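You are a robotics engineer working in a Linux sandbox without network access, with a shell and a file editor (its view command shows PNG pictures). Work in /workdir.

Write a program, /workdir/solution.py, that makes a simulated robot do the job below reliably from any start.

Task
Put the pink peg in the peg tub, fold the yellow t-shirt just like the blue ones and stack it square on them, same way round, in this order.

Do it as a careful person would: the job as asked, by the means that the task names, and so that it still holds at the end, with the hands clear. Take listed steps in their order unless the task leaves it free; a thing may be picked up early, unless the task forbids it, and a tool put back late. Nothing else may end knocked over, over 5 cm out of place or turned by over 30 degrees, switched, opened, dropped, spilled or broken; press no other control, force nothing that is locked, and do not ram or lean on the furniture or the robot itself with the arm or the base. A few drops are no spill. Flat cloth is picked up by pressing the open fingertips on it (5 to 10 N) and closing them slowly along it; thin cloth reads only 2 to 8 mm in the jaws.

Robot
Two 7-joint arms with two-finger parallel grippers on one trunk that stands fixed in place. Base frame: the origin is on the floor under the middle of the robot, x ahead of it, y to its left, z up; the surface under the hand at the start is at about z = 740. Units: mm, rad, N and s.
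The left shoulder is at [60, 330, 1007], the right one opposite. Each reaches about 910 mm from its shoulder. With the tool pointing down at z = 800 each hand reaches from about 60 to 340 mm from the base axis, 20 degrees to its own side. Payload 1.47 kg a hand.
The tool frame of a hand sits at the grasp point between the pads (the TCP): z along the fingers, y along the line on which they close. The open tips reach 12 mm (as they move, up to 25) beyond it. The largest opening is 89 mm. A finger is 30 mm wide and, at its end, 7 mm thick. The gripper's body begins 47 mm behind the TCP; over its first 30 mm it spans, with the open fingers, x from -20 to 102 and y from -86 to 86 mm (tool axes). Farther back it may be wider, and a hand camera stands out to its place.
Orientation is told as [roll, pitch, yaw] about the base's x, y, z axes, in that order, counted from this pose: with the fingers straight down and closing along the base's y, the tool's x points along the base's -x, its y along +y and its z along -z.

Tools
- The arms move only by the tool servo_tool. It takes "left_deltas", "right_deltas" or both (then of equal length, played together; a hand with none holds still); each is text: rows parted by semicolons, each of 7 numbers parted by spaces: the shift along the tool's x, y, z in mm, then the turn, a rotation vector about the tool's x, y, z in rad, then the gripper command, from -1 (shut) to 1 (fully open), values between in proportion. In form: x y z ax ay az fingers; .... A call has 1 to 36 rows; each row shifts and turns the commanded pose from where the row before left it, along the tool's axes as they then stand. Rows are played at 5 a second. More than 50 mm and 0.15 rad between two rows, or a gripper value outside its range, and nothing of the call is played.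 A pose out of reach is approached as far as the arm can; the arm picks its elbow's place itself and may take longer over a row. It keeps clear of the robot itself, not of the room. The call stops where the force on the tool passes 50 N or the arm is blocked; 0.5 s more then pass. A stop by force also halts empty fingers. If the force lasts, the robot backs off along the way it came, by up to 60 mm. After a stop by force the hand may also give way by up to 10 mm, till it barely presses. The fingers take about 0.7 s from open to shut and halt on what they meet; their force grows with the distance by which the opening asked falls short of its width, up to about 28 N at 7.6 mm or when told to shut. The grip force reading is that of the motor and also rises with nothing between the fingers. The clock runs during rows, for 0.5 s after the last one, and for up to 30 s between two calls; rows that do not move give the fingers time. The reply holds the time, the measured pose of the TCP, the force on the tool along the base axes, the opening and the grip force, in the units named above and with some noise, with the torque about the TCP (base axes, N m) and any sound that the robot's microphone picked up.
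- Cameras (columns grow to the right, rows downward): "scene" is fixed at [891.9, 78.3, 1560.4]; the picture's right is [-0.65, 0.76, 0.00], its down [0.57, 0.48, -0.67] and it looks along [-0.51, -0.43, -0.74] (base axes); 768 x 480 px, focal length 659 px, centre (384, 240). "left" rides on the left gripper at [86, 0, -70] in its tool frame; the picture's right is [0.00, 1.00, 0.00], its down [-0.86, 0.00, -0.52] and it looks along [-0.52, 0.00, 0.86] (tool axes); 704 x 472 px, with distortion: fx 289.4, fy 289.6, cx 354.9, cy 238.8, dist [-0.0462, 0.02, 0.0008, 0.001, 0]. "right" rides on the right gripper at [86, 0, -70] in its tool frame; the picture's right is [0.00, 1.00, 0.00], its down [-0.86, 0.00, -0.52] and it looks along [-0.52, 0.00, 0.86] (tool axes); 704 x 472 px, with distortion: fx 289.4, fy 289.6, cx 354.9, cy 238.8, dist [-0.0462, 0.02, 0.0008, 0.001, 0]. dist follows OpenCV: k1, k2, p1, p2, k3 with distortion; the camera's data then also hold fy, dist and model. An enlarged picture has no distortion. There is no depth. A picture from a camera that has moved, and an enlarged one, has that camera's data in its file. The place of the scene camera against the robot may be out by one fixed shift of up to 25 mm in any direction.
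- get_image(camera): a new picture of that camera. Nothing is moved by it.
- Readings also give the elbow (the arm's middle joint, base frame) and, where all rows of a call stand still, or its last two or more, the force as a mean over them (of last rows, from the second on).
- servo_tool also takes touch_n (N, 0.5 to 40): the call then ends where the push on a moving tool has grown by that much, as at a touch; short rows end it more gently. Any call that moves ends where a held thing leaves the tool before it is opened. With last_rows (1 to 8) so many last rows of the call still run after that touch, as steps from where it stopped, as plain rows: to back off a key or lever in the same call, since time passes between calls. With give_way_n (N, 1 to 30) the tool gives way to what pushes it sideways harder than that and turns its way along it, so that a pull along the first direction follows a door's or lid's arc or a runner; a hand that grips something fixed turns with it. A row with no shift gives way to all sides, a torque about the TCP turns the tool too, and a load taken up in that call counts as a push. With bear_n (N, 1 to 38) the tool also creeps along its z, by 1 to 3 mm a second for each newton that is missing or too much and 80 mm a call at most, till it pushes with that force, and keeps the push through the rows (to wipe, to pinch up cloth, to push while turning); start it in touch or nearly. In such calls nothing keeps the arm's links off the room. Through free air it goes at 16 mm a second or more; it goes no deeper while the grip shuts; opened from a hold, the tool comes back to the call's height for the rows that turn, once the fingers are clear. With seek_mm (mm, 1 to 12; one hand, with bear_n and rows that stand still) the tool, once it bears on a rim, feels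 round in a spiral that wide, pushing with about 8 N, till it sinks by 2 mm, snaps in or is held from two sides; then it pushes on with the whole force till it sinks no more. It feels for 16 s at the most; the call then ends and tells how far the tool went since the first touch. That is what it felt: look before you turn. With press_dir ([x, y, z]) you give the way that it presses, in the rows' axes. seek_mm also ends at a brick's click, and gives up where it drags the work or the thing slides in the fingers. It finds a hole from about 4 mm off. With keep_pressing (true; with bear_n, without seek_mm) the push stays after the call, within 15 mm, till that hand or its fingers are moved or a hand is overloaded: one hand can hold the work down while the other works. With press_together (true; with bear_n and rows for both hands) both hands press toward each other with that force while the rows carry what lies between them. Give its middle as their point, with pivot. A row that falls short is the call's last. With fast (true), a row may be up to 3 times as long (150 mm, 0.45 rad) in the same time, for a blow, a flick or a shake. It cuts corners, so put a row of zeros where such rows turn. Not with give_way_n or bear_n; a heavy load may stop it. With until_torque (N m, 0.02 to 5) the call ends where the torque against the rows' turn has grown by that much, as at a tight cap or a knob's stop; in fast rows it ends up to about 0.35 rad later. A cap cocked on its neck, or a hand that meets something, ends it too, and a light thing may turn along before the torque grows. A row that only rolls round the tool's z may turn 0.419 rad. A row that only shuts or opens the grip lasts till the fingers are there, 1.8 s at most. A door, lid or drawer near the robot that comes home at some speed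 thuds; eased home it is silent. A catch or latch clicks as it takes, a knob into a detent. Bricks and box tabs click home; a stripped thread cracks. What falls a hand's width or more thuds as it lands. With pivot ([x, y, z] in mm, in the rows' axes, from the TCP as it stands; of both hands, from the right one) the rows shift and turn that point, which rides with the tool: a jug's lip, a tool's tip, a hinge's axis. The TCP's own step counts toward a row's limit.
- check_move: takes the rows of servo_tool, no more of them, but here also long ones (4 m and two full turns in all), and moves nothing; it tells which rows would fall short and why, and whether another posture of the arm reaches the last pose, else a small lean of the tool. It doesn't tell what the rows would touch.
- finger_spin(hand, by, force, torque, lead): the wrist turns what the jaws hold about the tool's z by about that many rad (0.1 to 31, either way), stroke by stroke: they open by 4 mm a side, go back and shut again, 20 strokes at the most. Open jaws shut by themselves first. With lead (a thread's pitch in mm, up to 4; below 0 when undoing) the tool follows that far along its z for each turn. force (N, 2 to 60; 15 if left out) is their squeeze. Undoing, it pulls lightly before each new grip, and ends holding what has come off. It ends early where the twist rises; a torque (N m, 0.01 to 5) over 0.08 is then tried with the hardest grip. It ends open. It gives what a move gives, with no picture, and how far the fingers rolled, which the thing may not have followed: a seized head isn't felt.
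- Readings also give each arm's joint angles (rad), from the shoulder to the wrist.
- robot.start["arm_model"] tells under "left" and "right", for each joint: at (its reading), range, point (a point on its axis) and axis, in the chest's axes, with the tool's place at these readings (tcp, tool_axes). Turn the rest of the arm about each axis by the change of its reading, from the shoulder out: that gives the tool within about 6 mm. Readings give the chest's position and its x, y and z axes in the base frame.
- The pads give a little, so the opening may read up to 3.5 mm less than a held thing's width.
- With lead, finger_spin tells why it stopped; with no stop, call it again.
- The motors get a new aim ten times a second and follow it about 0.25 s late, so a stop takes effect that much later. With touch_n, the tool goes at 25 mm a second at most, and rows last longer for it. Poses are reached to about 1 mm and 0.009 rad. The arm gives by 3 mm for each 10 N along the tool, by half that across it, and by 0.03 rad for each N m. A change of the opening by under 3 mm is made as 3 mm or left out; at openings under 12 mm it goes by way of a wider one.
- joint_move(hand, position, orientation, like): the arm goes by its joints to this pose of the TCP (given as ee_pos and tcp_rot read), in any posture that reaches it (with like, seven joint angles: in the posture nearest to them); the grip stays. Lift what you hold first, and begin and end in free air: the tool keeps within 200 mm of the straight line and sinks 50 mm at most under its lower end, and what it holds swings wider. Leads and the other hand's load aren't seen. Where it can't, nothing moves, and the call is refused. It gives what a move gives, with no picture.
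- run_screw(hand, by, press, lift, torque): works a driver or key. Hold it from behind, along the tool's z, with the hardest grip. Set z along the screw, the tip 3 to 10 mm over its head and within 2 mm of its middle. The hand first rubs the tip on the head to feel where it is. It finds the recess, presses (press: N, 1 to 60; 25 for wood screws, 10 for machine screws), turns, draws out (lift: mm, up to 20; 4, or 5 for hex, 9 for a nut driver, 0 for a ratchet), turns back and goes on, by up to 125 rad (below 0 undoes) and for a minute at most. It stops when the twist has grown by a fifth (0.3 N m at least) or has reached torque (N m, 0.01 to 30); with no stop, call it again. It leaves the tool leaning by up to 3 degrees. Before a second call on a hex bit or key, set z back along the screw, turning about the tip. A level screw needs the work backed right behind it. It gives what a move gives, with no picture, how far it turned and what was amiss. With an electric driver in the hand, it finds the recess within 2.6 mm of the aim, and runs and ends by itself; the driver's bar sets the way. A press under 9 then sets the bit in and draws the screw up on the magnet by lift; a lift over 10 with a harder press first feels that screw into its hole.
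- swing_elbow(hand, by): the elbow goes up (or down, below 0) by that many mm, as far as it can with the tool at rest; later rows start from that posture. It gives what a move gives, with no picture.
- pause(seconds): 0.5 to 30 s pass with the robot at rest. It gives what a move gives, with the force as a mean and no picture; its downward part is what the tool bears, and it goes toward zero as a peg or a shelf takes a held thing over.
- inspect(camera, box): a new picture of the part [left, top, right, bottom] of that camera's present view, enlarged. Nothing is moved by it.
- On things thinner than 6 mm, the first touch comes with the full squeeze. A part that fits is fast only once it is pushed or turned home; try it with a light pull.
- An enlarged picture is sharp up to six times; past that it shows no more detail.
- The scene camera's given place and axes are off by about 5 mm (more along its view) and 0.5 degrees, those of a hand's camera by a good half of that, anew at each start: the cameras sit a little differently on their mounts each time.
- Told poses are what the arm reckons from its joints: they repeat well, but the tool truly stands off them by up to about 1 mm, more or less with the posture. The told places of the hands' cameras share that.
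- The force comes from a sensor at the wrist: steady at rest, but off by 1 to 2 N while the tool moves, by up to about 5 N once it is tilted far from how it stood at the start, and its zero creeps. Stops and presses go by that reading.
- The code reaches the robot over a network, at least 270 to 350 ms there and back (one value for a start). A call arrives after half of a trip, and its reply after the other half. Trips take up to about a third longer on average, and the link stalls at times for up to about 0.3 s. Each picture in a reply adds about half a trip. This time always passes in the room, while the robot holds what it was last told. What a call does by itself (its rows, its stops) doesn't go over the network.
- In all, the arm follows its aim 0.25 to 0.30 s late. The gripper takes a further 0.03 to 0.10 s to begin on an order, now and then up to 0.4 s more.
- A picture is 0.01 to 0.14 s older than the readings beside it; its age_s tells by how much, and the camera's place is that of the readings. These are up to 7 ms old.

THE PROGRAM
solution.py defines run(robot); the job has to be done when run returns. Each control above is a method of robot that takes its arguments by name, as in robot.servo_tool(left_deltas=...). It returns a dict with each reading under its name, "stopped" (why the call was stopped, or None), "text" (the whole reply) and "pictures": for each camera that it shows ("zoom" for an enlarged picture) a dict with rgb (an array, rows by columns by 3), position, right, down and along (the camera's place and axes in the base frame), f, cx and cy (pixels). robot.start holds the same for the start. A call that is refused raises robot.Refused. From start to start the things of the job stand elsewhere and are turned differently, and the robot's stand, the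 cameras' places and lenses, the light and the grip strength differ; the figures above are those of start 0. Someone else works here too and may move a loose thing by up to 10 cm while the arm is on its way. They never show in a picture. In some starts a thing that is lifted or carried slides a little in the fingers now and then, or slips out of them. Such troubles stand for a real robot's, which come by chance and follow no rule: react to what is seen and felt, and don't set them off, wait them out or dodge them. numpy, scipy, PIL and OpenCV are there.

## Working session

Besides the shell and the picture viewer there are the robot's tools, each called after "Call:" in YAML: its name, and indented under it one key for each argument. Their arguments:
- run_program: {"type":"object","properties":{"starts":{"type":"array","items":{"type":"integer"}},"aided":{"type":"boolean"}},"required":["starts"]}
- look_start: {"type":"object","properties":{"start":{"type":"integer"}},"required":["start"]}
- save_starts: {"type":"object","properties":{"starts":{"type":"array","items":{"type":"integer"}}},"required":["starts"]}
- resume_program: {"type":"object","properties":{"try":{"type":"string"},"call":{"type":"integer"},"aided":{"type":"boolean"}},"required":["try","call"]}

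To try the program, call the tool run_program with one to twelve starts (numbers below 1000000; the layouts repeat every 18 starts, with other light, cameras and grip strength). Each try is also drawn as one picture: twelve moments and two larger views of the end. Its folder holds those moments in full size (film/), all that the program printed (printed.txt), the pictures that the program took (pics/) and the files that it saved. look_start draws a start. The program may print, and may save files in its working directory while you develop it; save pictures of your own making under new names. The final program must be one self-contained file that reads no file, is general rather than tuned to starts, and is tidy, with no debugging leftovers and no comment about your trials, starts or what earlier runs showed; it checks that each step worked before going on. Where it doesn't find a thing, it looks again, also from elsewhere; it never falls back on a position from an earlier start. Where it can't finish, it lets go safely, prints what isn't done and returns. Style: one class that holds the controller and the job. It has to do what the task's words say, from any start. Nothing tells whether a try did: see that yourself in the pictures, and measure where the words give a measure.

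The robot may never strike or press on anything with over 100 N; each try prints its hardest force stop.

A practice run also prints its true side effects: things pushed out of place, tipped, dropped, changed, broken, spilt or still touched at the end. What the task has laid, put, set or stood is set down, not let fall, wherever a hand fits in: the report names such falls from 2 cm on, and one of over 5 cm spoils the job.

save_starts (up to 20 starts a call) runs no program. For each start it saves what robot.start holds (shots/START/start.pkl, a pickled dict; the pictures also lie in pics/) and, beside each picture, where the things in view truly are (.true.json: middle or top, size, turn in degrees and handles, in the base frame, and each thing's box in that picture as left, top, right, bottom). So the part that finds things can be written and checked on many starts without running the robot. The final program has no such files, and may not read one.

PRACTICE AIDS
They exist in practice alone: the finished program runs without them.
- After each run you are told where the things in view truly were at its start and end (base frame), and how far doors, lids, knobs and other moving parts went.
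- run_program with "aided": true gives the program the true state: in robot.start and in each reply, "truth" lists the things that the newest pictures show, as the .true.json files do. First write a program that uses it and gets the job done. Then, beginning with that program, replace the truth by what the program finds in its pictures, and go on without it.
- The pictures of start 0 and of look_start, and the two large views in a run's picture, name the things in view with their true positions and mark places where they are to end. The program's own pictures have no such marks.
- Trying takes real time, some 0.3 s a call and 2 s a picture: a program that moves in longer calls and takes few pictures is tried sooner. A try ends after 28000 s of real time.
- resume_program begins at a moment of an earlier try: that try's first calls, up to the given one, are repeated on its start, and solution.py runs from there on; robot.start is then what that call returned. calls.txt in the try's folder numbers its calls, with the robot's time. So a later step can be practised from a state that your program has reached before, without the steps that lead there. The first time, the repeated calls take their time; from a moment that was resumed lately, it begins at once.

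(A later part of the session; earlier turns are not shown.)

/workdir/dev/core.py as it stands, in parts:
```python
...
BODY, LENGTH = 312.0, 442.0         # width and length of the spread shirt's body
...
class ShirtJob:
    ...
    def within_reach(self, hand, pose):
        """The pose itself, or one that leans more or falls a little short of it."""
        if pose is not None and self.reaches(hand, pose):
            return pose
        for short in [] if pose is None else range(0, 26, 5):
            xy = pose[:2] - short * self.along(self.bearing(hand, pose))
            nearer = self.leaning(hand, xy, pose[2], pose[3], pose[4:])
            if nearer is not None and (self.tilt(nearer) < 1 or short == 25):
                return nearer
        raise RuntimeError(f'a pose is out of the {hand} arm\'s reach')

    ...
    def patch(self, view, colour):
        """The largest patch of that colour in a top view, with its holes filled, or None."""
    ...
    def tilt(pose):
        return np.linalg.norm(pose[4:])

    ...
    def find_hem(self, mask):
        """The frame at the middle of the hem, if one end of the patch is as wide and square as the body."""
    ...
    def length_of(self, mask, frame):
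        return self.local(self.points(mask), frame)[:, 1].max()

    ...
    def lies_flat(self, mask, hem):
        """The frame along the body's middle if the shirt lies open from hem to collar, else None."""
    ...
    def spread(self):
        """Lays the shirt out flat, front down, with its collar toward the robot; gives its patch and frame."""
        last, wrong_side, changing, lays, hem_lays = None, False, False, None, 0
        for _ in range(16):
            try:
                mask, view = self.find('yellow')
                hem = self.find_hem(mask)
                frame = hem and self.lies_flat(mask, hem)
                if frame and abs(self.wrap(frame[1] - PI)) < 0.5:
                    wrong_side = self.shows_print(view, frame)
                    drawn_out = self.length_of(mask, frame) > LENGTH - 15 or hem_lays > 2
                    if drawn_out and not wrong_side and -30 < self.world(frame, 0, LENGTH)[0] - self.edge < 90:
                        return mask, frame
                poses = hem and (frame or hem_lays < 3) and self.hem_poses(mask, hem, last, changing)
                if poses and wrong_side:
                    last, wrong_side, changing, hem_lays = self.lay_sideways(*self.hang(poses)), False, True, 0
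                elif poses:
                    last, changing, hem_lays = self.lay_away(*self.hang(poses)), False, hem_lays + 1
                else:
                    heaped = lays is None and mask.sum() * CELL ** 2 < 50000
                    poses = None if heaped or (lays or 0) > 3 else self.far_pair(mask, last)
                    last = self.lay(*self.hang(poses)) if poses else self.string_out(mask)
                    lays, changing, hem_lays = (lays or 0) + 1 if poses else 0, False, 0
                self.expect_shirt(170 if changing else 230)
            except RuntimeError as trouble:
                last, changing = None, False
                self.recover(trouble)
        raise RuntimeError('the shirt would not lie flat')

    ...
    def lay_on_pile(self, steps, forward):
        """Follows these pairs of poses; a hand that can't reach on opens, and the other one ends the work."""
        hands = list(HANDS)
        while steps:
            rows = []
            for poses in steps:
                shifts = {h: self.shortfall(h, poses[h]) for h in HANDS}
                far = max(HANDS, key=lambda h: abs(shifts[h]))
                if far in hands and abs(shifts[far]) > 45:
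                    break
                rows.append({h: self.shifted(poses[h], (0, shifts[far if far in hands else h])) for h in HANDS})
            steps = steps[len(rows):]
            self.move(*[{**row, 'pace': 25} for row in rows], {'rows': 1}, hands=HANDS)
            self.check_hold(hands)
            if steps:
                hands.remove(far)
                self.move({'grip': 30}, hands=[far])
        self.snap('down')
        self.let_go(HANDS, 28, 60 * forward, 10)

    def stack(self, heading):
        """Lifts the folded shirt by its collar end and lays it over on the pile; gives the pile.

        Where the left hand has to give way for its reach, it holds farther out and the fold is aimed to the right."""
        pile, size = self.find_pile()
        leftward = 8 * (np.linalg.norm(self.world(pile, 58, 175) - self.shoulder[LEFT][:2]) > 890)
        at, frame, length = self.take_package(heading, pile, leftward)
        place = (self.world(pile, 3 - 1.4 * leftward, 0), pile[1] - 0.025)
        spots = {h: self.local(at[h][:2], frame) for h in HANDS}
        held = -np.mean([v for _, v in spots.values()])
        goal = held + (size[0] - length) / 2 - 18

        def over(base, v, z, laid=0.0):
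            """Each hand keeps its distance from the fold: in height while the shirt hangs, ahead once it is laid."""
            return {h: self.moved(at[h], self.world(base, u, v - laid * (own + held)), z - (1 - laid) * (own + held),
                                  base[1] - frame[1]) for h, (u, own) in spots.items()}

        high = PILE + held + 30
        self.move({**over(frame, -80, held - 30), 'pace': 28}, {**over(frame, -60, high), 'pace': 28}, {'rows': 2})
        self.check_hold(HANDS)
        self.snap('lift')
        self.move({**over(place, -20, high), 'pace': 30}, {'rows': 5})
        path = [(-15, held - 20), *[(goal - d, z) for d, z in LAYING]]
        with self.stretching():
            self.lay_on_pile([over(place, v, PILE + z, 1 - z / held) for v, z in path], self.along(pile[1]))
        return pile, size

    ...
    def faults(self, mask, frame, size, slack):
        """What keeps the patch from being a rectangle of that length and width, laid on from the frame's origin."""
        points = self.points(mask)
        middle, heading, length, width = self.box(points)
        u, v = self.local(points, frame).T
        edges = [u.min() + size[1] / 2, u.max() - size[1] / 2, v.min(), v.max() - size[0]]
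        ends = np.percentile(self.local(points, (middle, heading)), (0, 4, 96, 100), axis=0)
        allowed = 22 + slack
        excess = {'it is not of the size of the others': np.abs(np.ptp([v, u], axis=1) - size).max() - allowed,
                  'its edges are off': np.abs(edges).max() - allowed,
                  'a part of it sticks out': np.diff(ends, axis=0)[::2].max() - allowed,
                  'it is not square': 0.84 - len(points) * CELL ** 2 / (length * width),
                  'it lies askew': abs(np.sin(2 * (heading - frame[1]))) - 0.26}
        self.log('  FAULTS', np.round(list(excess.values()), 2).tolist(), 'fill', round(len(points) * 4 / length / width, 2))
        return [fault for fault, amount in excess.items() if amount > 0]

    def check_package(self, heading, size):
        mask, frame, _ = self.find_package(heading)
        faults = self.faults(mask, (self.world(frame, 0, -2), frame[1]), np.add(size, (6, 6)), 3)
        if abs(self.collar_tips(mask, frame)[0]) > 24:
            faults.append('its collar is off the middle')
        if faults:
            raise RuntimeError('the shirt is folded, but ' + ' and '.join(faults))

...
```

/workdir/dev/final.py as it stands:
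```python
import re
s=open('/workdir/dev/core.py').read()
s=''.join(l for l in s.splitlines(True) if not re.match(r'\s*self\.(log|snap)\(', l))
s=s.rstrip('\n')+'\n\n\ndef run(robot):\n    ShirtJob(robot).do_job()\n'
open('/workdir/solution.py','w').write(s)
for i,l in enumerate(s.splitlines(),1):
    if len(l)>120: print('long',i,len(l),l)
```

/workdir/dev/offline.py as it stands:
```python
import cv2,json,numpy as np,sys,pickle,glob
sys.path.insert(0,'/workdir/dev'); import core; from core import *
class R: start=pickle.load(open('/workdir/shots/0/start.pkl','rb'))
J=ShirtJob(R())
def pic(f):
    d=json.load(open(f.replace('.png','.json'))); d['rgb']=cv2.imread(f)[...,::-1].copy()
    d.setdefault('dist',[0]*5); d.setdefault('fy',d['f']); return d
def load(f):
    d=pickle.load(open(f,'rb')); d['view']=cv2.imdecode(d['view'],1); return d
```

View /tmp/m.png

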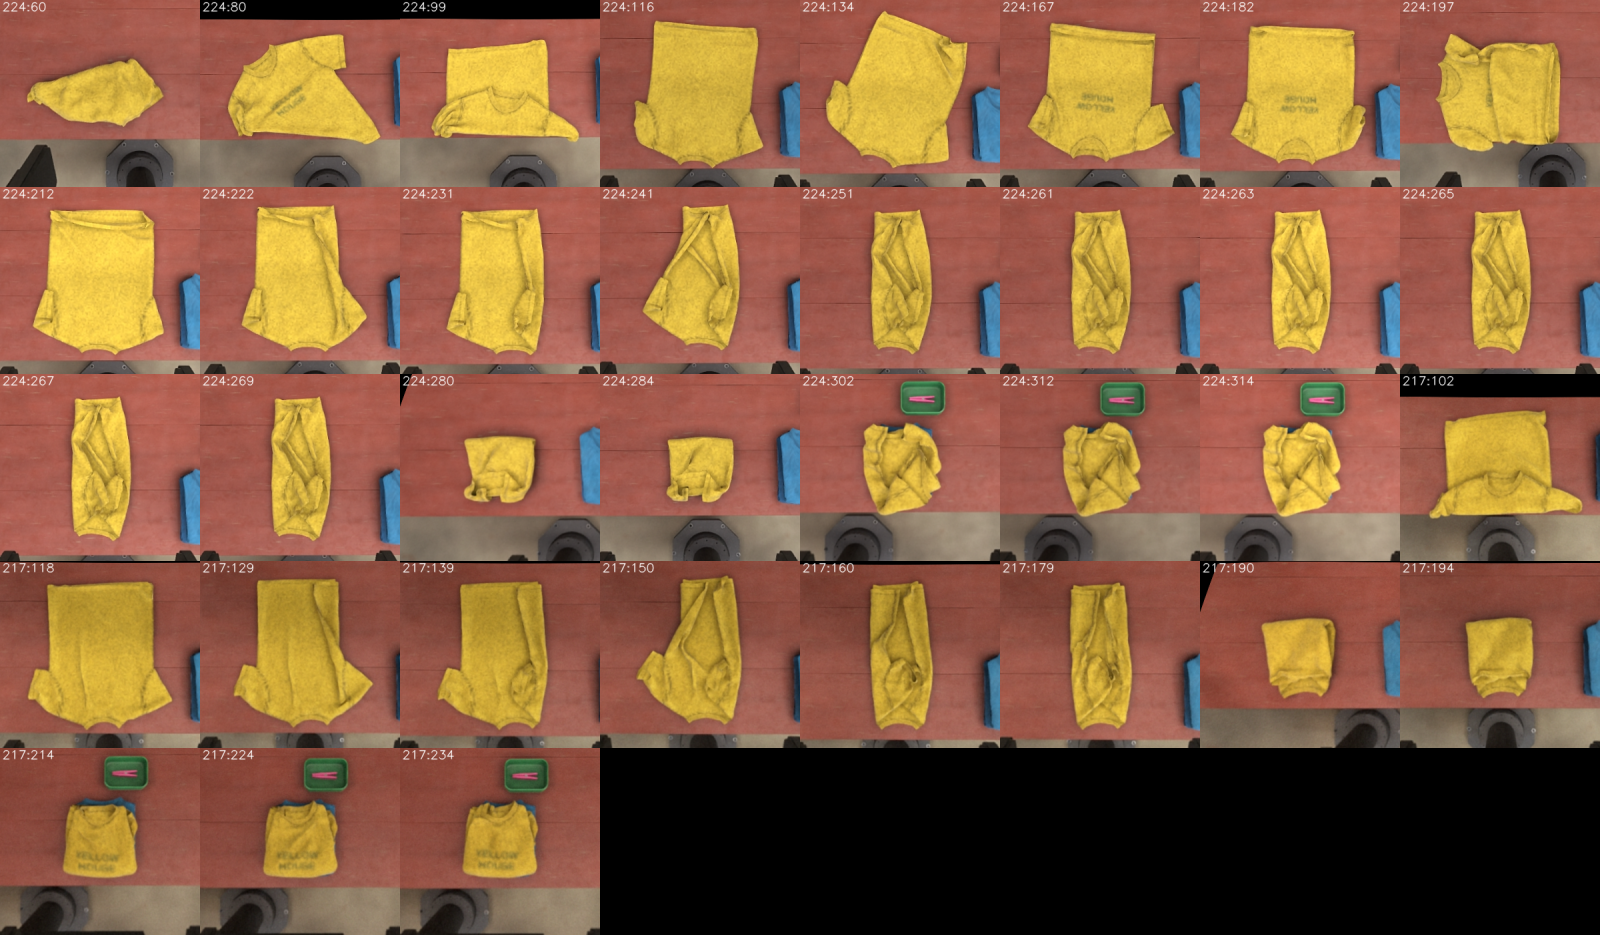

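```bash
cd /workdir; sed -n '/v09_yellow/,/FLAT/p' runs/033_start224/log.txt | grep -v "joint " | cut -c1-200 | grep -B4 -A1 "FOUND" | grep -v "^--" | grep -v "w88" | tail -48; grep -h FLAT runs/0{28,29,30}_start*/log.txt /dev/null | head -0; for r in 030_start170 029_start188; do grep -B6 "FLAT" runs/$r/log.txt | cut -c1-200; done
```

```text
  FOUND v09_yellow.png [569. 147.] area 52120 edge 434.0
  PINCH {'left': [556.89, 354.98, 743.0, 3.17, 0.0, 0.0], 'right': [567.02, -29.04, 743.0, 3.17, 0.0, 0.0]}
#54 servo 355/128 [453 275 749] f[ 0.2 -1.8  0.6] w2.8 j[-0.   0.1  0.2  0.2] [ 453 -141  749] f[0.3 2.1 0.9] w3.6 j[0.3 0.2 0.1 0.5] 
#55 servo 365/130 [454 275 919] f[0.  0.1 0. ] w36.0 j[-0.  -0.2  0.1  0.1] [ 454 -141  919] f[ 0.2 -0.1  0.2] w35.6 j[ 0.3 -0.1  0.1  0.4] 
  truth [[578.0, 56.0, 742.0], [441.0, -143.0, 742.0], [748.0, -28.0, 745.0], [462.0, 268.0, 744.0]] [678.0, 214.0, 742.0] 0.68 770.0
  FOUND v10_yellow.png [568.  93.] area 98952 edge 430.0
  PINCH {'left': [453.09, 269.22, 743.0, 3.91, 0.0, 0.0], 'right': [742.12, -14.19, 744.99, 3.91, 0.14, 0.14]}
#69 servo 541/169 [450 281 750] f[ 0.4 -1.4  1.8] w3.6 j[-0.1  0.1  0.2  0.1] [ 451 -140  750] f[-0.1  1.6  0.6] w2.0 j[ 0.5  0.2 -0.   0.5] 
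#70 servo 556/171 [450 281 919] f[-0.2 -0.1  0.1] w35.6 j[-0.1 -0.2  0.2  0.1] [ 451 -140  920] f[0.  0.  0.4] w36.4 j[ 0.5 -0.1 -0.   0.5] 
  truth [[696.0, 243.0, 748.0], [722.0, -38.0, 749.0], [438.0, -141.0, 741.0], [466.0, 296.0, 745.0]] [567.0, 73.0, 746.0] 0.62 772.0
  FOUND v11_yellow.png [562.  99.] area 91860 edge 432.0
  PINCH {'left': [687.45, 235.21, 743.0, 1.52, -0.0, 0.0], 'right': [713.92, -4.81, 744.99, 4.67, 0.01, 0.2]}
#84 servo 705/209 [863 172 750] f[ 0.8 -2.4  1.1] w2.4 j[ 0.1  1.2  0.2 -1.5] [839 -94 749] f[0.  1.9 0.4] w2.8 j[ 0.3  1.2  0.  -1. ] 
#85 servo 721/212 [802 183 902] f[ 0.5 -0.9  0.9] w35.6 j[ 0.   0.7  0.2 -1.5] [ 785 -110  905] f[-0.1  0.5  0.2] w36.0 j[ 0.3  0.7  0.  -1. ] 
  truth [[872.0, 179.0, 742.0], [853.0, -118.0, 752.0], [490.0, -97.0, 743.0], [580.0, 215.0, 746.0]] [455.0, 61.0, 742.0] 0.88 770.0
  FOUND v12_yellow.png [657.  50.] area 132436 edge 432.0
  PINCH {'left': [868.77, 156.64, 748.65, 2.16, 0.46, -0.42], 'right': [853.04, -91.54, 748.23, 4.1, 0.44, 0.36]}
#99 servo 862/253 [865 172 753] f[ 0.  -2.2  3.3] w2.8 j[ 0.2  1.2  0.  -0.8] [836 -93 749] f[0.  1.6 1.9] w2.0 j[ 0.3  1.2  0.1 -0.6] 
#100 servo 882/257 [804 183 903] f[ 0.7 -0.9  0.9] w36.0 j[ 0.2  0.7  0.  -0.8] [ 782 -109  904] f[0.1 0.  0.6] w36.0 j[ 0.2  0.7  0.1 -0.6] 
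  truth [[917.0, 76.0, 744.0], [823.0, -166.0, 747.0], [479.0, -74.0, 741.0], [656.0, 222.0, 747.0]] [482.0, 91.0, 742.0] 0.89 769.0
  FOUND v13_yellow.png [672.  28.] area 133316 edge 432.0
  PINCH {'left': [482.56, -104.22, 743.0, 1.39, -0.0, 0.0], 'right': [820.07, -155.31, 745.47, 4.23, 0.25, 0.15]}
#112 servo 1086/298 [454 212 750] f[ 0.4 -1.8  1.3] w3.2 j[ 0.2  0.2  0.1 -2.3] [ 451 -142  750] f[0.2 1.8 0.8] w2.0 j[ 0.5  0.2 -0.   0.8] 
#113 servo 1101/301 [452 212 920] f[ 0.5 -0.1 -0.2] w36.4 j[ 0.2 -0.2  0.1 -2.3] [ 451 -141  920] f[-0.8  0.3  0.5] w36.0 j[ 0.5 -0.1 -0.   0.8] 
  truth [[719.0, -168.0, 742.0], [417.0, -126.0, 738.0], [462.0, 217.0, 743.0], [846.0, 143.0, 748.0]] [635.0, 259.0, 742.0] 0.92 769.0
  FOUND v14_yellow.png [610.  58.] area 138220 edge 430.0
  PINCH {'left': [438.0, -122.67, 743.0, 2.86, 0.0, -0.0], 'right': [703.51, -157.38, 743.0, 3.16, 0.0, 0.0]}
#127 servo 1258/338 [863 174 751] f[ 0.7 -2.6  0.9] w2.8 j[ 0.   1.3  0.3 -1.5] [ 837 -105  751] f[-0.1  1.7  0.8] w3.2 j[ 0.4  1.2 -0.2  1.7] 
#128 servo 1273/341 [808 185 905] f[ 0.8 -1.   0.7] w35.6 j[-0.1  0.8  0.4 -1.4] [ 782 -121  906] f[-0.2  0.   0.5] w36.4 j[ 0.5  0.7 -0.3  1.7] 
  truth [[820.0, -107.0, 750.0], [848.0, 196.0, 757.0], [554.0, 229.0, 761.0], [539.0, -165.0, 748.0]] [474.0, 76.0, 742.0] 0.87 765.0
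  FOUND v15_yellow.png [659.  50.] area 128696 edge 430.0
  PINCH {'left': [867.4, 184.84, 748.23, 3.76, 0.53, 0.2], 'right': [836.66, -88.9, 747.35, 4.16, 0.36, 0.31]}
#140 servo 1442/381 [865 178 750] f[ 0.6 -2.8  1.8] w3.2 j[ 0.2  1.2 -0.1  0.8] [ 838 -103  751] f[-0.5  1.7  1.9] w4.0 j[ 0.2  1.2  0.1 -0.7] 
#141 servo 1458/385 [808 189 906] f[ 0.8 -1.2  0.7] w36.4 j[ 0.3  0.7 -0.1  0.8] [ 788 -118  908] f[-0.1  0.1  0.5] w36.0 j[ 0.2  0.7  0.1 -0.7] 
  truth [[833.0, -119.0, 758.0], [849.0, 181.0, 756.0], [537.0, 202.0, 759.0], [582.0, -136.0, 744.0]] [468.0, 48.0, 742.0] 0.87 772.0
  FOUND v16_yellow.png [664.  37.] area 130736 edge 430.0
  PINCH {'left': [859.97, 157.57, 748.23, 2.08, 0.4, -0.41], 'right': [849.78, -97.03, 748.23, 4.23, 0.39, 0.42]}
#153 servo 1634/422 [708  43 748] f[-0.6  0.4  3.6] w3.6 j[ 0.5  1.1 -0.1 -1.2] [457  38 750] f[1.  1.5 5.6] w2.8 j[0.7 0.5 0.  1.2] 
#154 servo 1658/426 [703  46 915] f[ 0.5 -0.6  0.3] w35.6 j[ 0.5  0.8 -0.1 -1.2] [455  38 918] f[-0.1  0.2  1. ] w36.0 j[0.7 0.3 0.  1.2] 
  truth [[437.0, 35.0, 764.0], [733.0, 19.0, 750.0], [700.0, 307.0, 745.0], [429.0, 254.0, 743.0]] [617.0, 362.0, 742.0] 0.72 783.0
  FOUND v17_yellow.png [580. 184.] area 107408 edge 432.0
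  PINCH {'left': [454.0, 21.0, 743.0, 2.99, 0.0, -0.0], 'right': [721.89, 22.49, 744.99, 3.29, 0.2, 0.03]}
#166 servo 1824/465 [864 182 750] f[ 0.5 -2.5  3. ] w2.8 j[ 0.1  1.2  0.1 -1.6] [ 839 -106  750] f[-0.2  1.5  0.6] w3.2 j[ 0.3  1.2 -0.1  1.8] 
#167 servo 1841/468 [803 194 901] f[ 0.7 -1.5  1. ] w36.0 j[ 0.1  0.7  0.2 -1.6] [ 784 -122  906] f[-0.1  0.2  1.1] w36.0 j[ 0.4  0.7 -0.1  1.8] 
  truth [[878.0, 198.0, 747.0], [844.0, -92.0, 760.0], [517.0, -95.0, 745.0], [552.0, 205.0, 755.0]] [466.0, 54.0, 743.0] 0.91 763.0
  FOUND v18_yellow.png [673.  50.] area 135220 edge 432.0
FLAT 171 (array([883.76738577,  43.2660079 ]), np.float64(3.108522338398919)) 430.2991329942906
#86 joint 1045/221 [804 188 904] f[-0.5  0.  -0.7] w35.7 j[ 0.   0.7  0.2 -1.5] [ 510 -463  990] f[-0.1 -0.2  0.9] w36.3 j[-0.2 -0.  -0.1 -0.3] 
#87 joint 1048/225 [ 561   49 1205] f[-0.1 -0.4 -0.5] w35.7 j[ 0.7  0.1 -0.1  0.6] [ 510 -462  989] f[-0.2  0.1  0.3] w36.3 j[-0.2 -0.  -0.1 -0.3] 
#88 servo 1049/227 [ 561   50 1205] f[-0.5 -0.2 -0.7] w88.5 j[ 0.7  0.1 -0.1  0.6] [ 510 -462  989] f[-0.2  0.   0.3] w36.3 j[-0.2 -0.  -0.1 -0.3] 
#90 joint 1052/229 [ 491   37 1205] f[-0.5  0.  -0.3] w88.5 j[ 0.7  0.  -0.1  0.7] [ 510 -462  989] f[-0.2 -0.2  0.4] w36.3 j[-0.2 -0.  -0.1 -0.3] 
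  truth [[881.0, 183.0, 742.0], [849.0, -123.0, 752.0], [513.0, -160.0, 748.0], [588.0, 226.0, 741.0]] [456.0, 75.0, 742.0] 0.92 776.0
  FOUND v12_yellow.png [658.  48.] area 139432 edge 432.0
FLAT 91 (array([868.72167859,  28.69608303]), np.float64(3.0189666813976537))
#88 joint 1125/209 [804 184 904] f[-0.3  0.1  0.1] w35.6 j[ 0.   0.7  0.3 -1.5] [ 510 -463  989] f[-0.3 -0.2  0.3] w35.6 j[-0.2 -0.  -0.  -0.3] 
#89 joint 1130/213 [ 557   50 1205] f[-0.1  0.2  0.2] w35.6 j[ 0.7  0.1 -0.1  0.6] [ 510 -462  990] f[ 0.1 -0.3  0.1] w35.6 j[-0.2 -0.  -0.  -0.3] 
#90 servo 1133/215 [ 557   50 1205] f[-0.4  0.1  0.1] w88.8 j[ 0.7  0.1 -0.1  0.6] [ 510 -462  990] f[ 0.  -0.2  0.2] w35.6 j[-0.2 -0.  -0.  -0.3] 
#92 joint 1138/217 [ 485   29 1205] f[-0.4  0.5  0.1] w88.8 j[ 0.7  0.  -0.   0.7] [ 510 -462  990] f[-0.2 -0.2 -0.2] w35.6 j[-0.2 -0.  -0.  -0.3] 
  truth [[874.0, 169.0, 742.0], [846.0, -126.0, 749.0], [498.0, -134.0, 741.0], [516.0, 219.0, 741.0]] [449.0, 62.0, 742.0] 0.89 764.0
  FOUND v12_yellow.png [648.  43.] area 135568 edge 430.0
FLAT 93 (array([854.87368996,  20.75593255]), np.float64(3.023446613321642))
```

```bash
cd /workdir; python3 - <<'E'
import sys; sys.path.insert(0,'/workdir/dev')
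from offline import *
for k in (12,15,16,18):
    v=load('/workdir/runs/033_start224/v%02d.pkl'%k); m=J.patch(v['view'],'yellow'); hem=J.find_hem(m); fr=hem and J.lies_flat(m,hem)
    print(k, fr and J.length_of(m,fr))
s=open('dev/core.py').read()
def sub(a,b):
    global s
    assert s.count(a)==1,(a,s.count(a))
    s=s.replace(a,b)
sub("> LENGTH - 15 or hem_lays > 2","> LENGTH - 21 or hem_lays > 2")
sub("(self.tilt(nearer) < 1 or short == 25)","(self.tilt(nearer) < max(1, self.tilt(pose) + 0.06) or short == 25)")
sub("abs(shifts[far]) > 45","abs(shifts[far]) > 39")
sub("3 - 1.4 * leftward","3 - 0.6 * leftward")
sub("allowed = 22 + slack","allowed = 23 + slack")
sub("np.add(size, (6, 6)), 3)","np.add(size, 6), 1)")
open('dev/core.py','w').write(s)
E
python3 dev/mock.py | cut -c1-200; python3 dev/final.py; cp dev/core.py dev/core_034.py; cp solution.py dev/final_034.py; grep -n "log(\|snap(" solution.py; python3 -c "import ast;ast.parse(open('/workdir/solution.py').read())"
```

```text
12 423.69298396181273
15 None
16 408.4995420788565
18 430.2991329942906
0 y0 th0.00 | lay 0.10/0.10 low0 | sides 0.20/0.20 low0 | d741/742 | half 0.55/0.55 low0 | LETGO [ 4.989e+02 -4.517e+02  8.315e+02  1.600e+00  2.000e-01 -9.000e-01] | stack 1.01/0.33 low0 | tug 0.00/0
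1 y32 th0.00 | lay 0.05/0.10 low0 | sides 0.15/0.29 low0 | d731/753 | half 0.55/0.55 low0 | stack 0.54/0.33 low0 | tug 0.00/0.00 low0 | pat 0.00/0.00 low0
3 y158 th0.00 | lay 0.00/0.30 low0 | sides 0.25/0.00 low0 | d702/810 | half 0.55/0.55 low0 | stack 0.33/0.33 low0 | tug 0.00/0.00 low0 | pat 0.00/0.00 low0
4 y0 th0.00 | lay 0.10/0.10 low0 | sides 0.20/0.20 low0 | d741/742 | half 0.55/0.55 low0 | stack 0.86/0.33 low0 | tug 0.00/0.00 low0 | pat 0.00/0.00 low0
5 y182 th-0.25 | lay 0.40/0.25 low0 | sides 0.40/0.62 low0 | d791/806 | half 0.55/0.55 low0 | stack 0.33/0.33 low0 | tug 0.00/0.00 low0 | pat 0.00/0.00 low0
6 y282 th-0.30 | lay 0.30/0.30 low0 | sides 0.30/0.00 low0 | d762/826 | half 0.55/0.55 low0 | stack 0.33/0.33 low0 | tug 0.00/0.00 low0 | pat 0.00/0.00 low0
7 y80 th-0.05 | lay 0.25/0.35 low0 | sides 0.35/0.59 low0 | d779/810 | half 0.55/0.55 low0 | stack 0.54/0.33 low0 | tug 0.00/0.00 low0 | pat 0.00/0.00 low0
8 y82 th-0.10 | lay 0.50/0.45 low0 | sides 0.60/0.75 low0 | d823/834 | half 0.60/0.65 low0 | stack 0.64/0.33 low0 | tug 0.00/0.00 low0 | pat 0.00/0.00 low0
10 y66 th0.00 | lay 0.05/0.15 low0 | sides 0.10/0.34 low0 | d721/767 | half 0.55/0.55 low0 | stack 0.65/0.33 low0 | tug 0.00/0.00 low0 | pat 0.00/0.00 low0
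11 y232 th-0.15 | lay 0.10/0.25 low0 | sides 0.20/0.00 low0 | d719/812 | half 0.55/0.55 low0 | stack 0.33/0.33 low0 | tug 0.00/0.00 low0 | pat 0.00/0.00 low0
15 y388 th-0.30 | lay 0.30/0.55 low0 | sides 0.35/0.00 low0 | d755/885 | half 0.55/1.00 low0 | stack 0.33/0.33 low0 | tug 0.00/0.00 low0 | pat 0.00/0.00 low0
16 y332 th-0.30 | lay 0.15/0.25 low0 | sides 0.15/0.00 low0 | d721/823 | half 0.55/0.55 low0 | stack 0.33/0.33 low0 | tug 0.00/0.00 low0 | pat 0.00/0.00 low0
```

Call:
run_program:
  starts: [260,261,262,263,264,265,266,267,268,269,270,271]

```text
start 260: the program ran to its end; ended at 555 s after 222 calls; force stops 0; side effects: none; picture: runs/034_start260/film.png
truly, at the start (base frame, mm): pink peg middle [695.0, -85.0, 748.0], turned -76.0 degrees; tee peg tub top [765.0, -345.0, 744.0], turned -90.0 degrees; yellow t-shirt middle [658.0, 74.0, 774.0], its own corners (two of the hem, then the upper outer ends) [[591.0, 88.0, 742.0], [645.0, 76.0, 741.0], [666.0, -24.0, 741.0], [617.0, 166.0, 745.0]], the middle of its top edge [746.0, 49.0, 742.0], 21% lying open; folded blue t-shirt middle [583.0, -283.0, 771.0], turned -89.0 degrees; folded blue t-shirt middle [581.0, -280.0, 750.0], turned -91.0 degrees; peg tub middle [765.0, -345.0, 757.0], turned -90.0 degrees
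truly, at the end (base frame, mm): pink peg middle [766.0, -345.0, 752.0], turned 90.0 degrees; tee peg tub top [765.0, -345.0, 744.0], turned -90.0 degrees; yellow t-shirt middle [546.0, -284.0, 794.0], its own corners (two of the hem, then the upper outer ends) [[672.0, -239.0, 796.0], [632.0, -322.0, 809.0], [534.0, -284.0, 802.0], [512.0, -240.0, 804.0]], the middle of its top edge [617.0, -273.0, 788.0], 29% lying open; folded blue t-shirt middle [583.0, -283.0, 771.0], turned -89.0 degrees; folded blue t-shirt middle [581.0, -280.0, 750.0], turned -91.0 degrees; peg tub middle [765.0, -345.0, 757.0], turned -90.0 degrees

start 261: the program ran to its end; ended at 469 s after 196 calls; force stops 0; side effects: none; picture: runs/034_start261/film.png
truly, at the start (base frame, mm): pink peg middle [725.0, -152.0, 748.0], turned 47.0 degrees; tee peg tub top [665.0, -295.0, 744.0], turned -90.0 degrees; yellow t-shirt middle [573.0, 137.0, 774.0], its own corners (two of the hem, then the upper outer ends) [[506.0, 151.0, 742.0], [560.0, 139.0, 741.0], [581.0, 39.0, 741.0], [532.0, 229.0, 745.0]], the middle of its top edge [661.0, 112.0, 742.0], 21% lying open; folded blue t-shirt middle [482.0, -232.0, 771.0], turned -87.0 degrees; folded blue t-shirt middle [482.0, -227.0, 750.0], turned -89.0 degrees; peg tub middle [665.0, -295.0, 757.0], turned -90.0 degrees
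truly, at the end (base frame, mm): pink peg middle [663.0, -297.0, 752.0], turned 91.0 degrees; tee peg tub top [665.0, -295.0, 744.0], turned -90.0 degrees; yellow t-shirt middle [455.0, -243.0, 794.0], its own corners (two of the hem, then the upper outer ends) [[552.0, -196.0, 791.0], [577.0, -262.0, 795.0], [460.0, -265.0, 800.0], [425.0, -215.0, 787.0]], the middle of its top edge [545.0, -234.0, 801.0], 28% lying open; folded blue t-shirt middle [483.0, -232.0, 771.0], turned -87.0 degrees; peg tub middle [665.0, -295.0, 757.0], turned -90.0 degrees; folded blue t-shirt middle [482.0, -227.0, 750.0], turned -89.0 degrees

start 262: the program ran to its end; ended at 1053 s after 412 calls; force stops 0; side effects: none; picture: runs/034_start262/film.png
truly, at the start (base frame, mm): pink peg middle [759.0, -321.0, 748.0], turned -96.0 degrees; tee peg tub top [665.0, -495.0, 744.0], turned -90.0 degrees; yellow t-shirt middle [502.0, 63.0, 774.0], its own corners (two of the hem, then the upper outer ends) [[434.0, 52.0, 742.0], [489.0, 60.0, 741.0], [545.0, -25.0, 741.0], [430.0, 134.0, 745.0]], the middle of its top edge [593.0, 73.0, 742.0], 21% lying open; folded blue t-shirt middle [561.0, -300.0, 771.0], turned -78.0 degrees; folded blue t-shirt middle [560.0, -291.0, 750.0], turned -81.0 degrees; peg tub middle [665.0, -495.0, 757.0], turned -90.0 degrees
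truly, at the end (base frame, mm): pink peg middle [668.0, -494.0, 752.0], turned 91.0 degrees; tee peg tub top [665.0, -495.0, 744.0], turned -90.0 degrees; yellow t-shirt middle [538.0, -310.0, 793.0], its own corners (two of the hem, then the upper outer ends) [[622.0, -242.0, 793.0], [633.0, -287.0, 793.0], [557.0, -337.0, 797.0], [563.0, -286.0, 788.0]], the middle of its top edge [633.0, -276.0, 789.0], 27% lying open; folded blue t-shirt middle [562.0, -300.0, 771.0], turned -78.0 degrees; peg tub middle [665.0, -495.0, 757.0], turned -90.0 degrees; folded blue t-shirt middle [560.0, -291.0, 750.0], turned -81.0 degrees
retrying: the shirt is on the pile, but it is not of the size of the others and its edges are off

start 263: the program ran to its end; ended at 515 s after 217 calls; force stops 0; side effects: none; picture: runs/034_start263/film.png
truly, at the start (base frame, mm): pink peg middle [748.0, 137.0, 748.0], turned 157.0 degrees; tee peg tub top [665.0, -195.0, 744.0], turned -90.0 degrees; yellow t-shirt middle [462.0, 324.0, 774.0], its own corners (two of the hem, then the upper outer ends) [[394.0, 317.0, 742.0], [449.0, 322.0, 741.0], [499.0, 233.0, 741.0], [395.0, 399.0, 745.0]], the middle of its top edge [554.0, 327.0, 742.0], 21% lying open; folded blue t-shirt middle [483.0, -133.0, 771.0], turned -89.0 degrees; folded blue t-shirt middle [481.0, -130.0, 750.0], turned -91.0 degrees
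truly, at the end (base frame, mm): pink peg middle [665.0, -202.0, 752.0], turned 113.0 degrees; tee peg tub top [665.0, -193.0, 744.0], turned -90.0 degrees; yellow t-shirt middle [455.0, -129.0, 793.0], its own corners (two of the hem, then the upper outer ends) [[556.0, -119.0, 790.0], [571.0, -161.0, 793.0], [467.0, -144.0, 788.0], [444.0, -89.0, 791.0]], the middle of its top edge [555.0, -115.0, 794.0], 27% lying open; peg tub middle [665.0, -193.0, 757.0], turned -90.0 degrees; folded blue t-shirt middle [483.0, -133.0, 771.0], turned -89.0 degrees; folded blue t-shirt middle [481.0, -130.0, 750.0], turned -91.0 degrees

start 264: the program ran to its end; ended at 543 s after 222 calls; force stops 0; side effects: none; picture: runs/034_start264/film.png
truly, at the start (base frame, mm): pink peg middle [665.0, -254.0, 748.0], turned 80.0 degrees; tee peg tub top [665.0, -395.0, 744.0], turned -90.0 degrees; yellow t-shirt middle [575.0, 43.0, 774.0], its own corners (two of the hem, then the upper outer ends) [[511.0, 17.0, 742.0], [563.0, 38.0, 741.0], [637.0, -33.0, 741.0], [489.0, 96.0, 745.0]], the middle of its top edge [661.0, 73.0, 742.0], 21% lying open; folded blue t-shirt middle [483.0, -333.0, 771.0], turned -89.0 degrees; folded blue t-shirt middle [481.0, -330.0, 750.0], turned -91.0 degrees
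truly, at the end (base frame, mm): pink peg middle [662.0, -393.0, 752.0], turned -89.0 degrees; tee peg tub top [665.0, -395.0, 744.0], turned -90.0 degrees; yellow t-shirt middle [466.0, -338.0, 793.0], its own corners (two of the hem, then the upper outer ends) [[543.0, -300.0, 789.0], [550.0, -365.0, 790.0], [514.0, -380.0, 791.0], [492.0, -294.0, 793.0]], the middle of its top edge [571.0, -324.0, 789.0], 27% lying open; folded blue t-shirt middle [483.0, -333.0, 771.0], turned -89.0 degrees; folded blue t-shirt middle [481.0, -330.0, 750.0], turned -91.0 degrees; peg tub middle [665.0, -395.0, 757.0], turned -90.0 degrees

start 265: the program ran to its end; ended at 497 s after 199 calls; force stops 0; side effects: none; picture: runs/034_start265/film.png
truly, at the start (base frame, mm): pink peg middle [535.0, -108.0, 748.0], turned 88.0 degrees; tee peg tub top [701.0, -292.0, 744.0], turned 9.0 degrees; yellow t-shirt middle [477.0, 130.0, 774.0], its own corners (two of the hem, then the upper outer ends) [[413.0, 102.0, 742.0], [465.0, 123.0, 741.0], [540.0, 55.0, 741.0], [389.0, 181.0, 745.0]], the middle of its top edge [563.0, 161.0, 742.0], 21% lying open; folded blue t-shirt middle [486.0, -350.0, 771.0], turned -88.0 degrees; folded blue t-shirt middle [485.0, -346.0, 750.0], turned -90.0 degrees; peg tub middle [701.0, -292.0, 757.0], turned 9.0 degrees
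truly, at the end (base frame, mm): pink peg middle [700.0, -292.0, 752.0], turned 10.0 degrees; tee peg tub top [701.0, -292.0, 744.0], turned 9.0 degrees; yellow t-shirt middle [467.0, -356.0, 793.0], its own corners (two of the hem, then the upper outer ends) [[547.0, -338.0, 796.0], [567.0, -369.0, 798.0], [493.0, -370.0, 791.0], [454.0, -312.0, 801.0]], the middle of its top edge [560.0, -344.0, 799.0], 26% lying open; folded blue t-shirt middle [486.0, -350.0, 771.0], turned -88.0 degrees; folded blue t-shirt middle [485.0, -346.0, 750.0], turned -90.0 degrees; peg tub middle [701.0, -292.0, 757.0], turned 9.0 degrees

start 266: the program ran to its end; ended at 455 s after 188 calls; force stops 0; side effects: none; picture: runs/034_start266/film.png
truly, at the start (base frame, mm): pink peg middle [613.0, -46.0, 748.0], turned -112.0 degrees; tee peg tub top [665.0, -295.0, 744.0], turned -90.0 degrees; yellow t-shirt middle [555.0, 164.0, 774.0], its own corners (two of the hem, then the upper outer ends) [[491.0, 138.0, 742.0], [543.0, 159.0, 741.0], [616.0, 88.0, 741.0], [469.0, 218.0, 745.0]], the middle of its top edge [642.0, 193.0, 742.0], 21% lying open; folded blue t-shirt middle [481.0, -224.0, 771.0], turned -89.0 degrees; folded blue t-shirt middle [480.0, -221.0, 750.0], turned -92.0 degrees; peg tub middle [665.0, -295.0, 757.0], turned -90.0 degrees
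truly, at the end (base frame, mm): pink peg middle [671.0, -303.0, 752.0], turned -91.0 degrees; tee peg tub top [665.0, -295.0, 744.0], turned -90.0 degrees; yellow t-shirt middle [461.0, -222.0, 793.0], its own corners (two of the hem, then the upper outer ends) [[561.0, -200.0, 790.0], [569.0, -269.0, 795.0], [475.0, -225.0, 791.0], [418.0, -268.0, 793.0]], the middle of its top edge [561.0, -215.0, 796.0], 26% lying open; folded blue t-shirt middle [482.0, -224.0, 771.0], turned -89.0 degrees; peg tub middle [665.0, -295.0, 757.0], turned -90.0 degrees; folded blue t-shirt middle [480.0, -221.0, 750.0], turned -92.0 degrees

start 267: the program ran to its end; ended at 830 s after 318 calls; force stops 0; side effects: none; picture: runs/034_start267/film.png
truly, at the start (base frame, mm): pink peg middle [755.0, 141.0, 748.0], turned 73.0 degrees; tee peg tub top [715.0, -45.0, 744.0], turned -90.0 degrees; yellow t-shirt middle [642.0, 419.0, 774.0], its own corners (two of the hem, then the upper outer ends) [[574.0, 409.0, 742.0], [629.0, 416.0, 741.0], [683.0, 330.0, 741.0], [572.0, 492.0, 745.0]], the middle of its top edge [734.0, 426.0, 742.0], 21% lying open; folded blue t-shirt middle [531.0, 23.0, 771.0], turned -87.0 degrees; folded blue t-shirt middle [530.0, 27.0, 750.0], turned -90.0 degrees; peg tub middle [715.0, -45.0, 757.0], turned -90.0 degrees
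truly, at the end (base frame, mm): pink peg middle [710.0, -42.0, 752.0], turned -87.0 degrees; tee peg tub top [706.0, -45.0, 744.0], turned -90.0 degrees; yellow t-shirt middle [500.0, 20.0, 794.0], its own corners (two of the hem, then the upper outer ends) [[607.0, 61.0, 794.0], [616.0, 2.0, 795.0], [454.0, 45.0, 801.0], [518.0, 34.0, 789.0]], the middle of its top edge [588.0, 33.0, 787.0], 26% lying open
retrying: the cloth is not in the hand

start 268: the program ran to its end; ended at 477 s after 195 calls; force stops 0; side effects: none; picture: runs/034_start268/film.png
truly, at the start (base frame, mm): pink peg middle [672.0, 144.0, 748.0], turned -125.0 degrees; tee peg tub top [665.0, -95.0, 744.0], turned -90.0 degrees; yellow t-shirt middle [566.0, 385.0, 774.0], its own corners (two of the hem, then the upper outer ends) [[497.0, 389.0, 742.0], [553.0, 385.0, 741.0], [588.0, 289.0, 741.0], [512.0, 470.0, 745.0]], the middle of its top edge [657.0, 374.0, 742.0], 21% lying open; folded blue t-shirt middle [482.0, -34.0, 771.0], turned -87.0 degrees; folded blue t-shirt middle [481.0, -30.0, 750.0], turned -90.0 degrees; peg tub middle [665.0, -95.0, 757.0], turned -90.0 degrees
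truly, at the end (base frame, mm): pink peg middle [670.0, -107.0, 752.0], turned 102.0 degrees; tee peg tub top [667.0, -93.0, 744.0], turned -90.0 degrees; yellow t-shirt middle [465.0, -32.0, 794.0], its own corners (two of the hem, then the upper outer ends) [[554.0, -1.0, 792.0], [575.0, -59.0, 791.0], [482.0, -43.0, 787.0], [424.0, -18.0, 792.0]], the middle of its top edge [570.0, -24.0, 788.0], 26% lying open

start 269: the program ran to its end; ended at 1830 s after 688 calls; force stops 0; side effects: none; picture: runs/034_start269/film.png
truly, at the start (base frame, mm): pink peg middle [579.0, 237.0, 748.0], turned -91.0 degrees; tee peg tub top [665.0, -95.0, 744.0], turned -90.0 degrees; yellow t-shirt middle [578.0, 397.0, 774.0], its own corners (two of the hem, then the upper outer ends) [[512.0, 420.0, 742.0], [565.0, 400.0, 741.0], [572.0, 299.0, 741.0], [549.0, 494.0, 745.0]], the middle of its top edge [662.0, 361.0, 742.0], 21% lying open; folded blue t-shirt middle [483.0, -33.0, 771.0], turned -89.0 degrees; folded blue t-shirt middle [481.0, -30.0, 750.0], turned -91.0 degrees; peg tub middle [665.0, -95.0, 757.0], turned -90.0 degrees
truly, at the end (base frame, mm): pink peg middle [666.0, -109.0, 752.0], turned -79.0 degrees; tee peg tub top [666.0, -96.0, 744.0], turned -90.0 degrees; yellow t-shirt middle [445.0, -32.0, 792.0], its own corners (two of the hem, then the upper outer ends) [[565.0, -14.0, 798.0], [567.0, -55.0, 787.0], [447.0, -6.0, 799.0], [446.0, -41.0, 798.0]], the middle of its top edge [532.0, -13.0, 798.0], 27% lying open
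retrying: the shirt is on the pile, but it lies askew
retrying: the shirt is on the pile, but it is not of the size of the others and its edges are off

start 270: the program ran to its end; ended at 514 s after 208 calls; force stops 0; side effects: none; picture: runs/034_start270/film.png
truly, at the start (base frame, mm): pink peg middle [682.0, -441.0, 748.0], turned 118.0 degrees; tee peg tub top [665.0, -595.0, 744.0], turned -90.0 degrees; yellow t-shirt middle [528.0, -134.0, 774.0], its own corners (two of the hem, then the upper outer ends) [[465.0, -108.0, 742.0], [516.0, -130.0, 741.0], [518.0, -232.0, 741.0], [505.0, -36.0, 745.0]], the middle of its top edge [610.0, -175.0, 742.0], 21% lying open; folded blue t-shirt middle [484.0, -549.0, 771.0], turned -88.0 degrees; folded blue t-shirt middle [482.0, -545.0, 750.0], turned -91.0 degrees; peg tub middle [665.0, -595.0, 757.0], turned -90.0 degrees
truly, at the end (base frame, mm): pink peg middle [664.0, -594.0, 752.0], turned 91.0 degrees; tee peg tub top [665.0, -595.0, 744.0], turned -90.0 degrees; yellow t-shirt middle [463.0, -544.0, 794.0], its own corners (two of the hem, then the upper outer ends) [[552.0, -513.0, 790.0], [562.0, -577.0, 792.0], [483.0, -542.0, 790.0], [437.0, -578.0, 791.0]], the middle of its top edge [555.0, -543.0, 795.0], 26% lying open; folded blue t-shirt middle [484.0, -549.0, 771.0], turned -88.0 degrees; folded blue t-shirt middle [482.0, -545.0, 750.0], turned -91.0 degrees; peg tub middle [665.0, -595.0, 757.0], turned -90.0 degrees

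start 271: the program ran to its end; ended at 514 s after 208 calls; force stops 0; side effects: none; picture: runs/034_start271/film.png
truly, at the start (base frame, mm): pink peg middle [572.0, -147.0, 748.0], turned -72.0 degrees; tee peg tub top [665.0, -395.0, 744.0], turned -90.0 degrees; yellow t-shirt middle [597.0, 47.0, 774.0], its own corners (two of the hem, then the upper outer ends) [[531.0, 65.0, 742.0], [584.0, 50.0, 741.0], [600.0, -51.0, 741.0], [561.0, 142.0, 745.0]], the middle of its top edge [684.0, 18.0, 742.0], 21% lying open; folded blue t-shirt middle [483.0, -333.0, 771.0], turned -89.0 degrees; folded blue t-shirt middle [481.0, -330.0, 750.0], turned -91.0 degrees
truly, at the end (base frame, mm): pink peg middle [673.0, -400.0, 752.0], turned 90.0 degrees; tee peg tub top [665.0, -395.0, 744.0], turned -90.0 degrees; yellow t-shirt middle [464.0, -336.0, 793.0], its own corners (two of the hem, then the upper outer ends) [[569.0, -305.0, 792.0], [573.0, -355.0, 792.0], [496.0, -359.0, 793.0], [435.0, -298.0, 796.0]], the middle of its top edge [566.0, -332.0, 787.0], 27% lying open; folded blue t-shirt middle [483.0, -333.0, 771.0], turned -89.0 degrees; folded blue t-shirt middle [481.0, -330.0, 750.0], turned -91.0 degrees; peg tub middle [665.0, -395.0, 757.0], turned -90.0 degrees
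```

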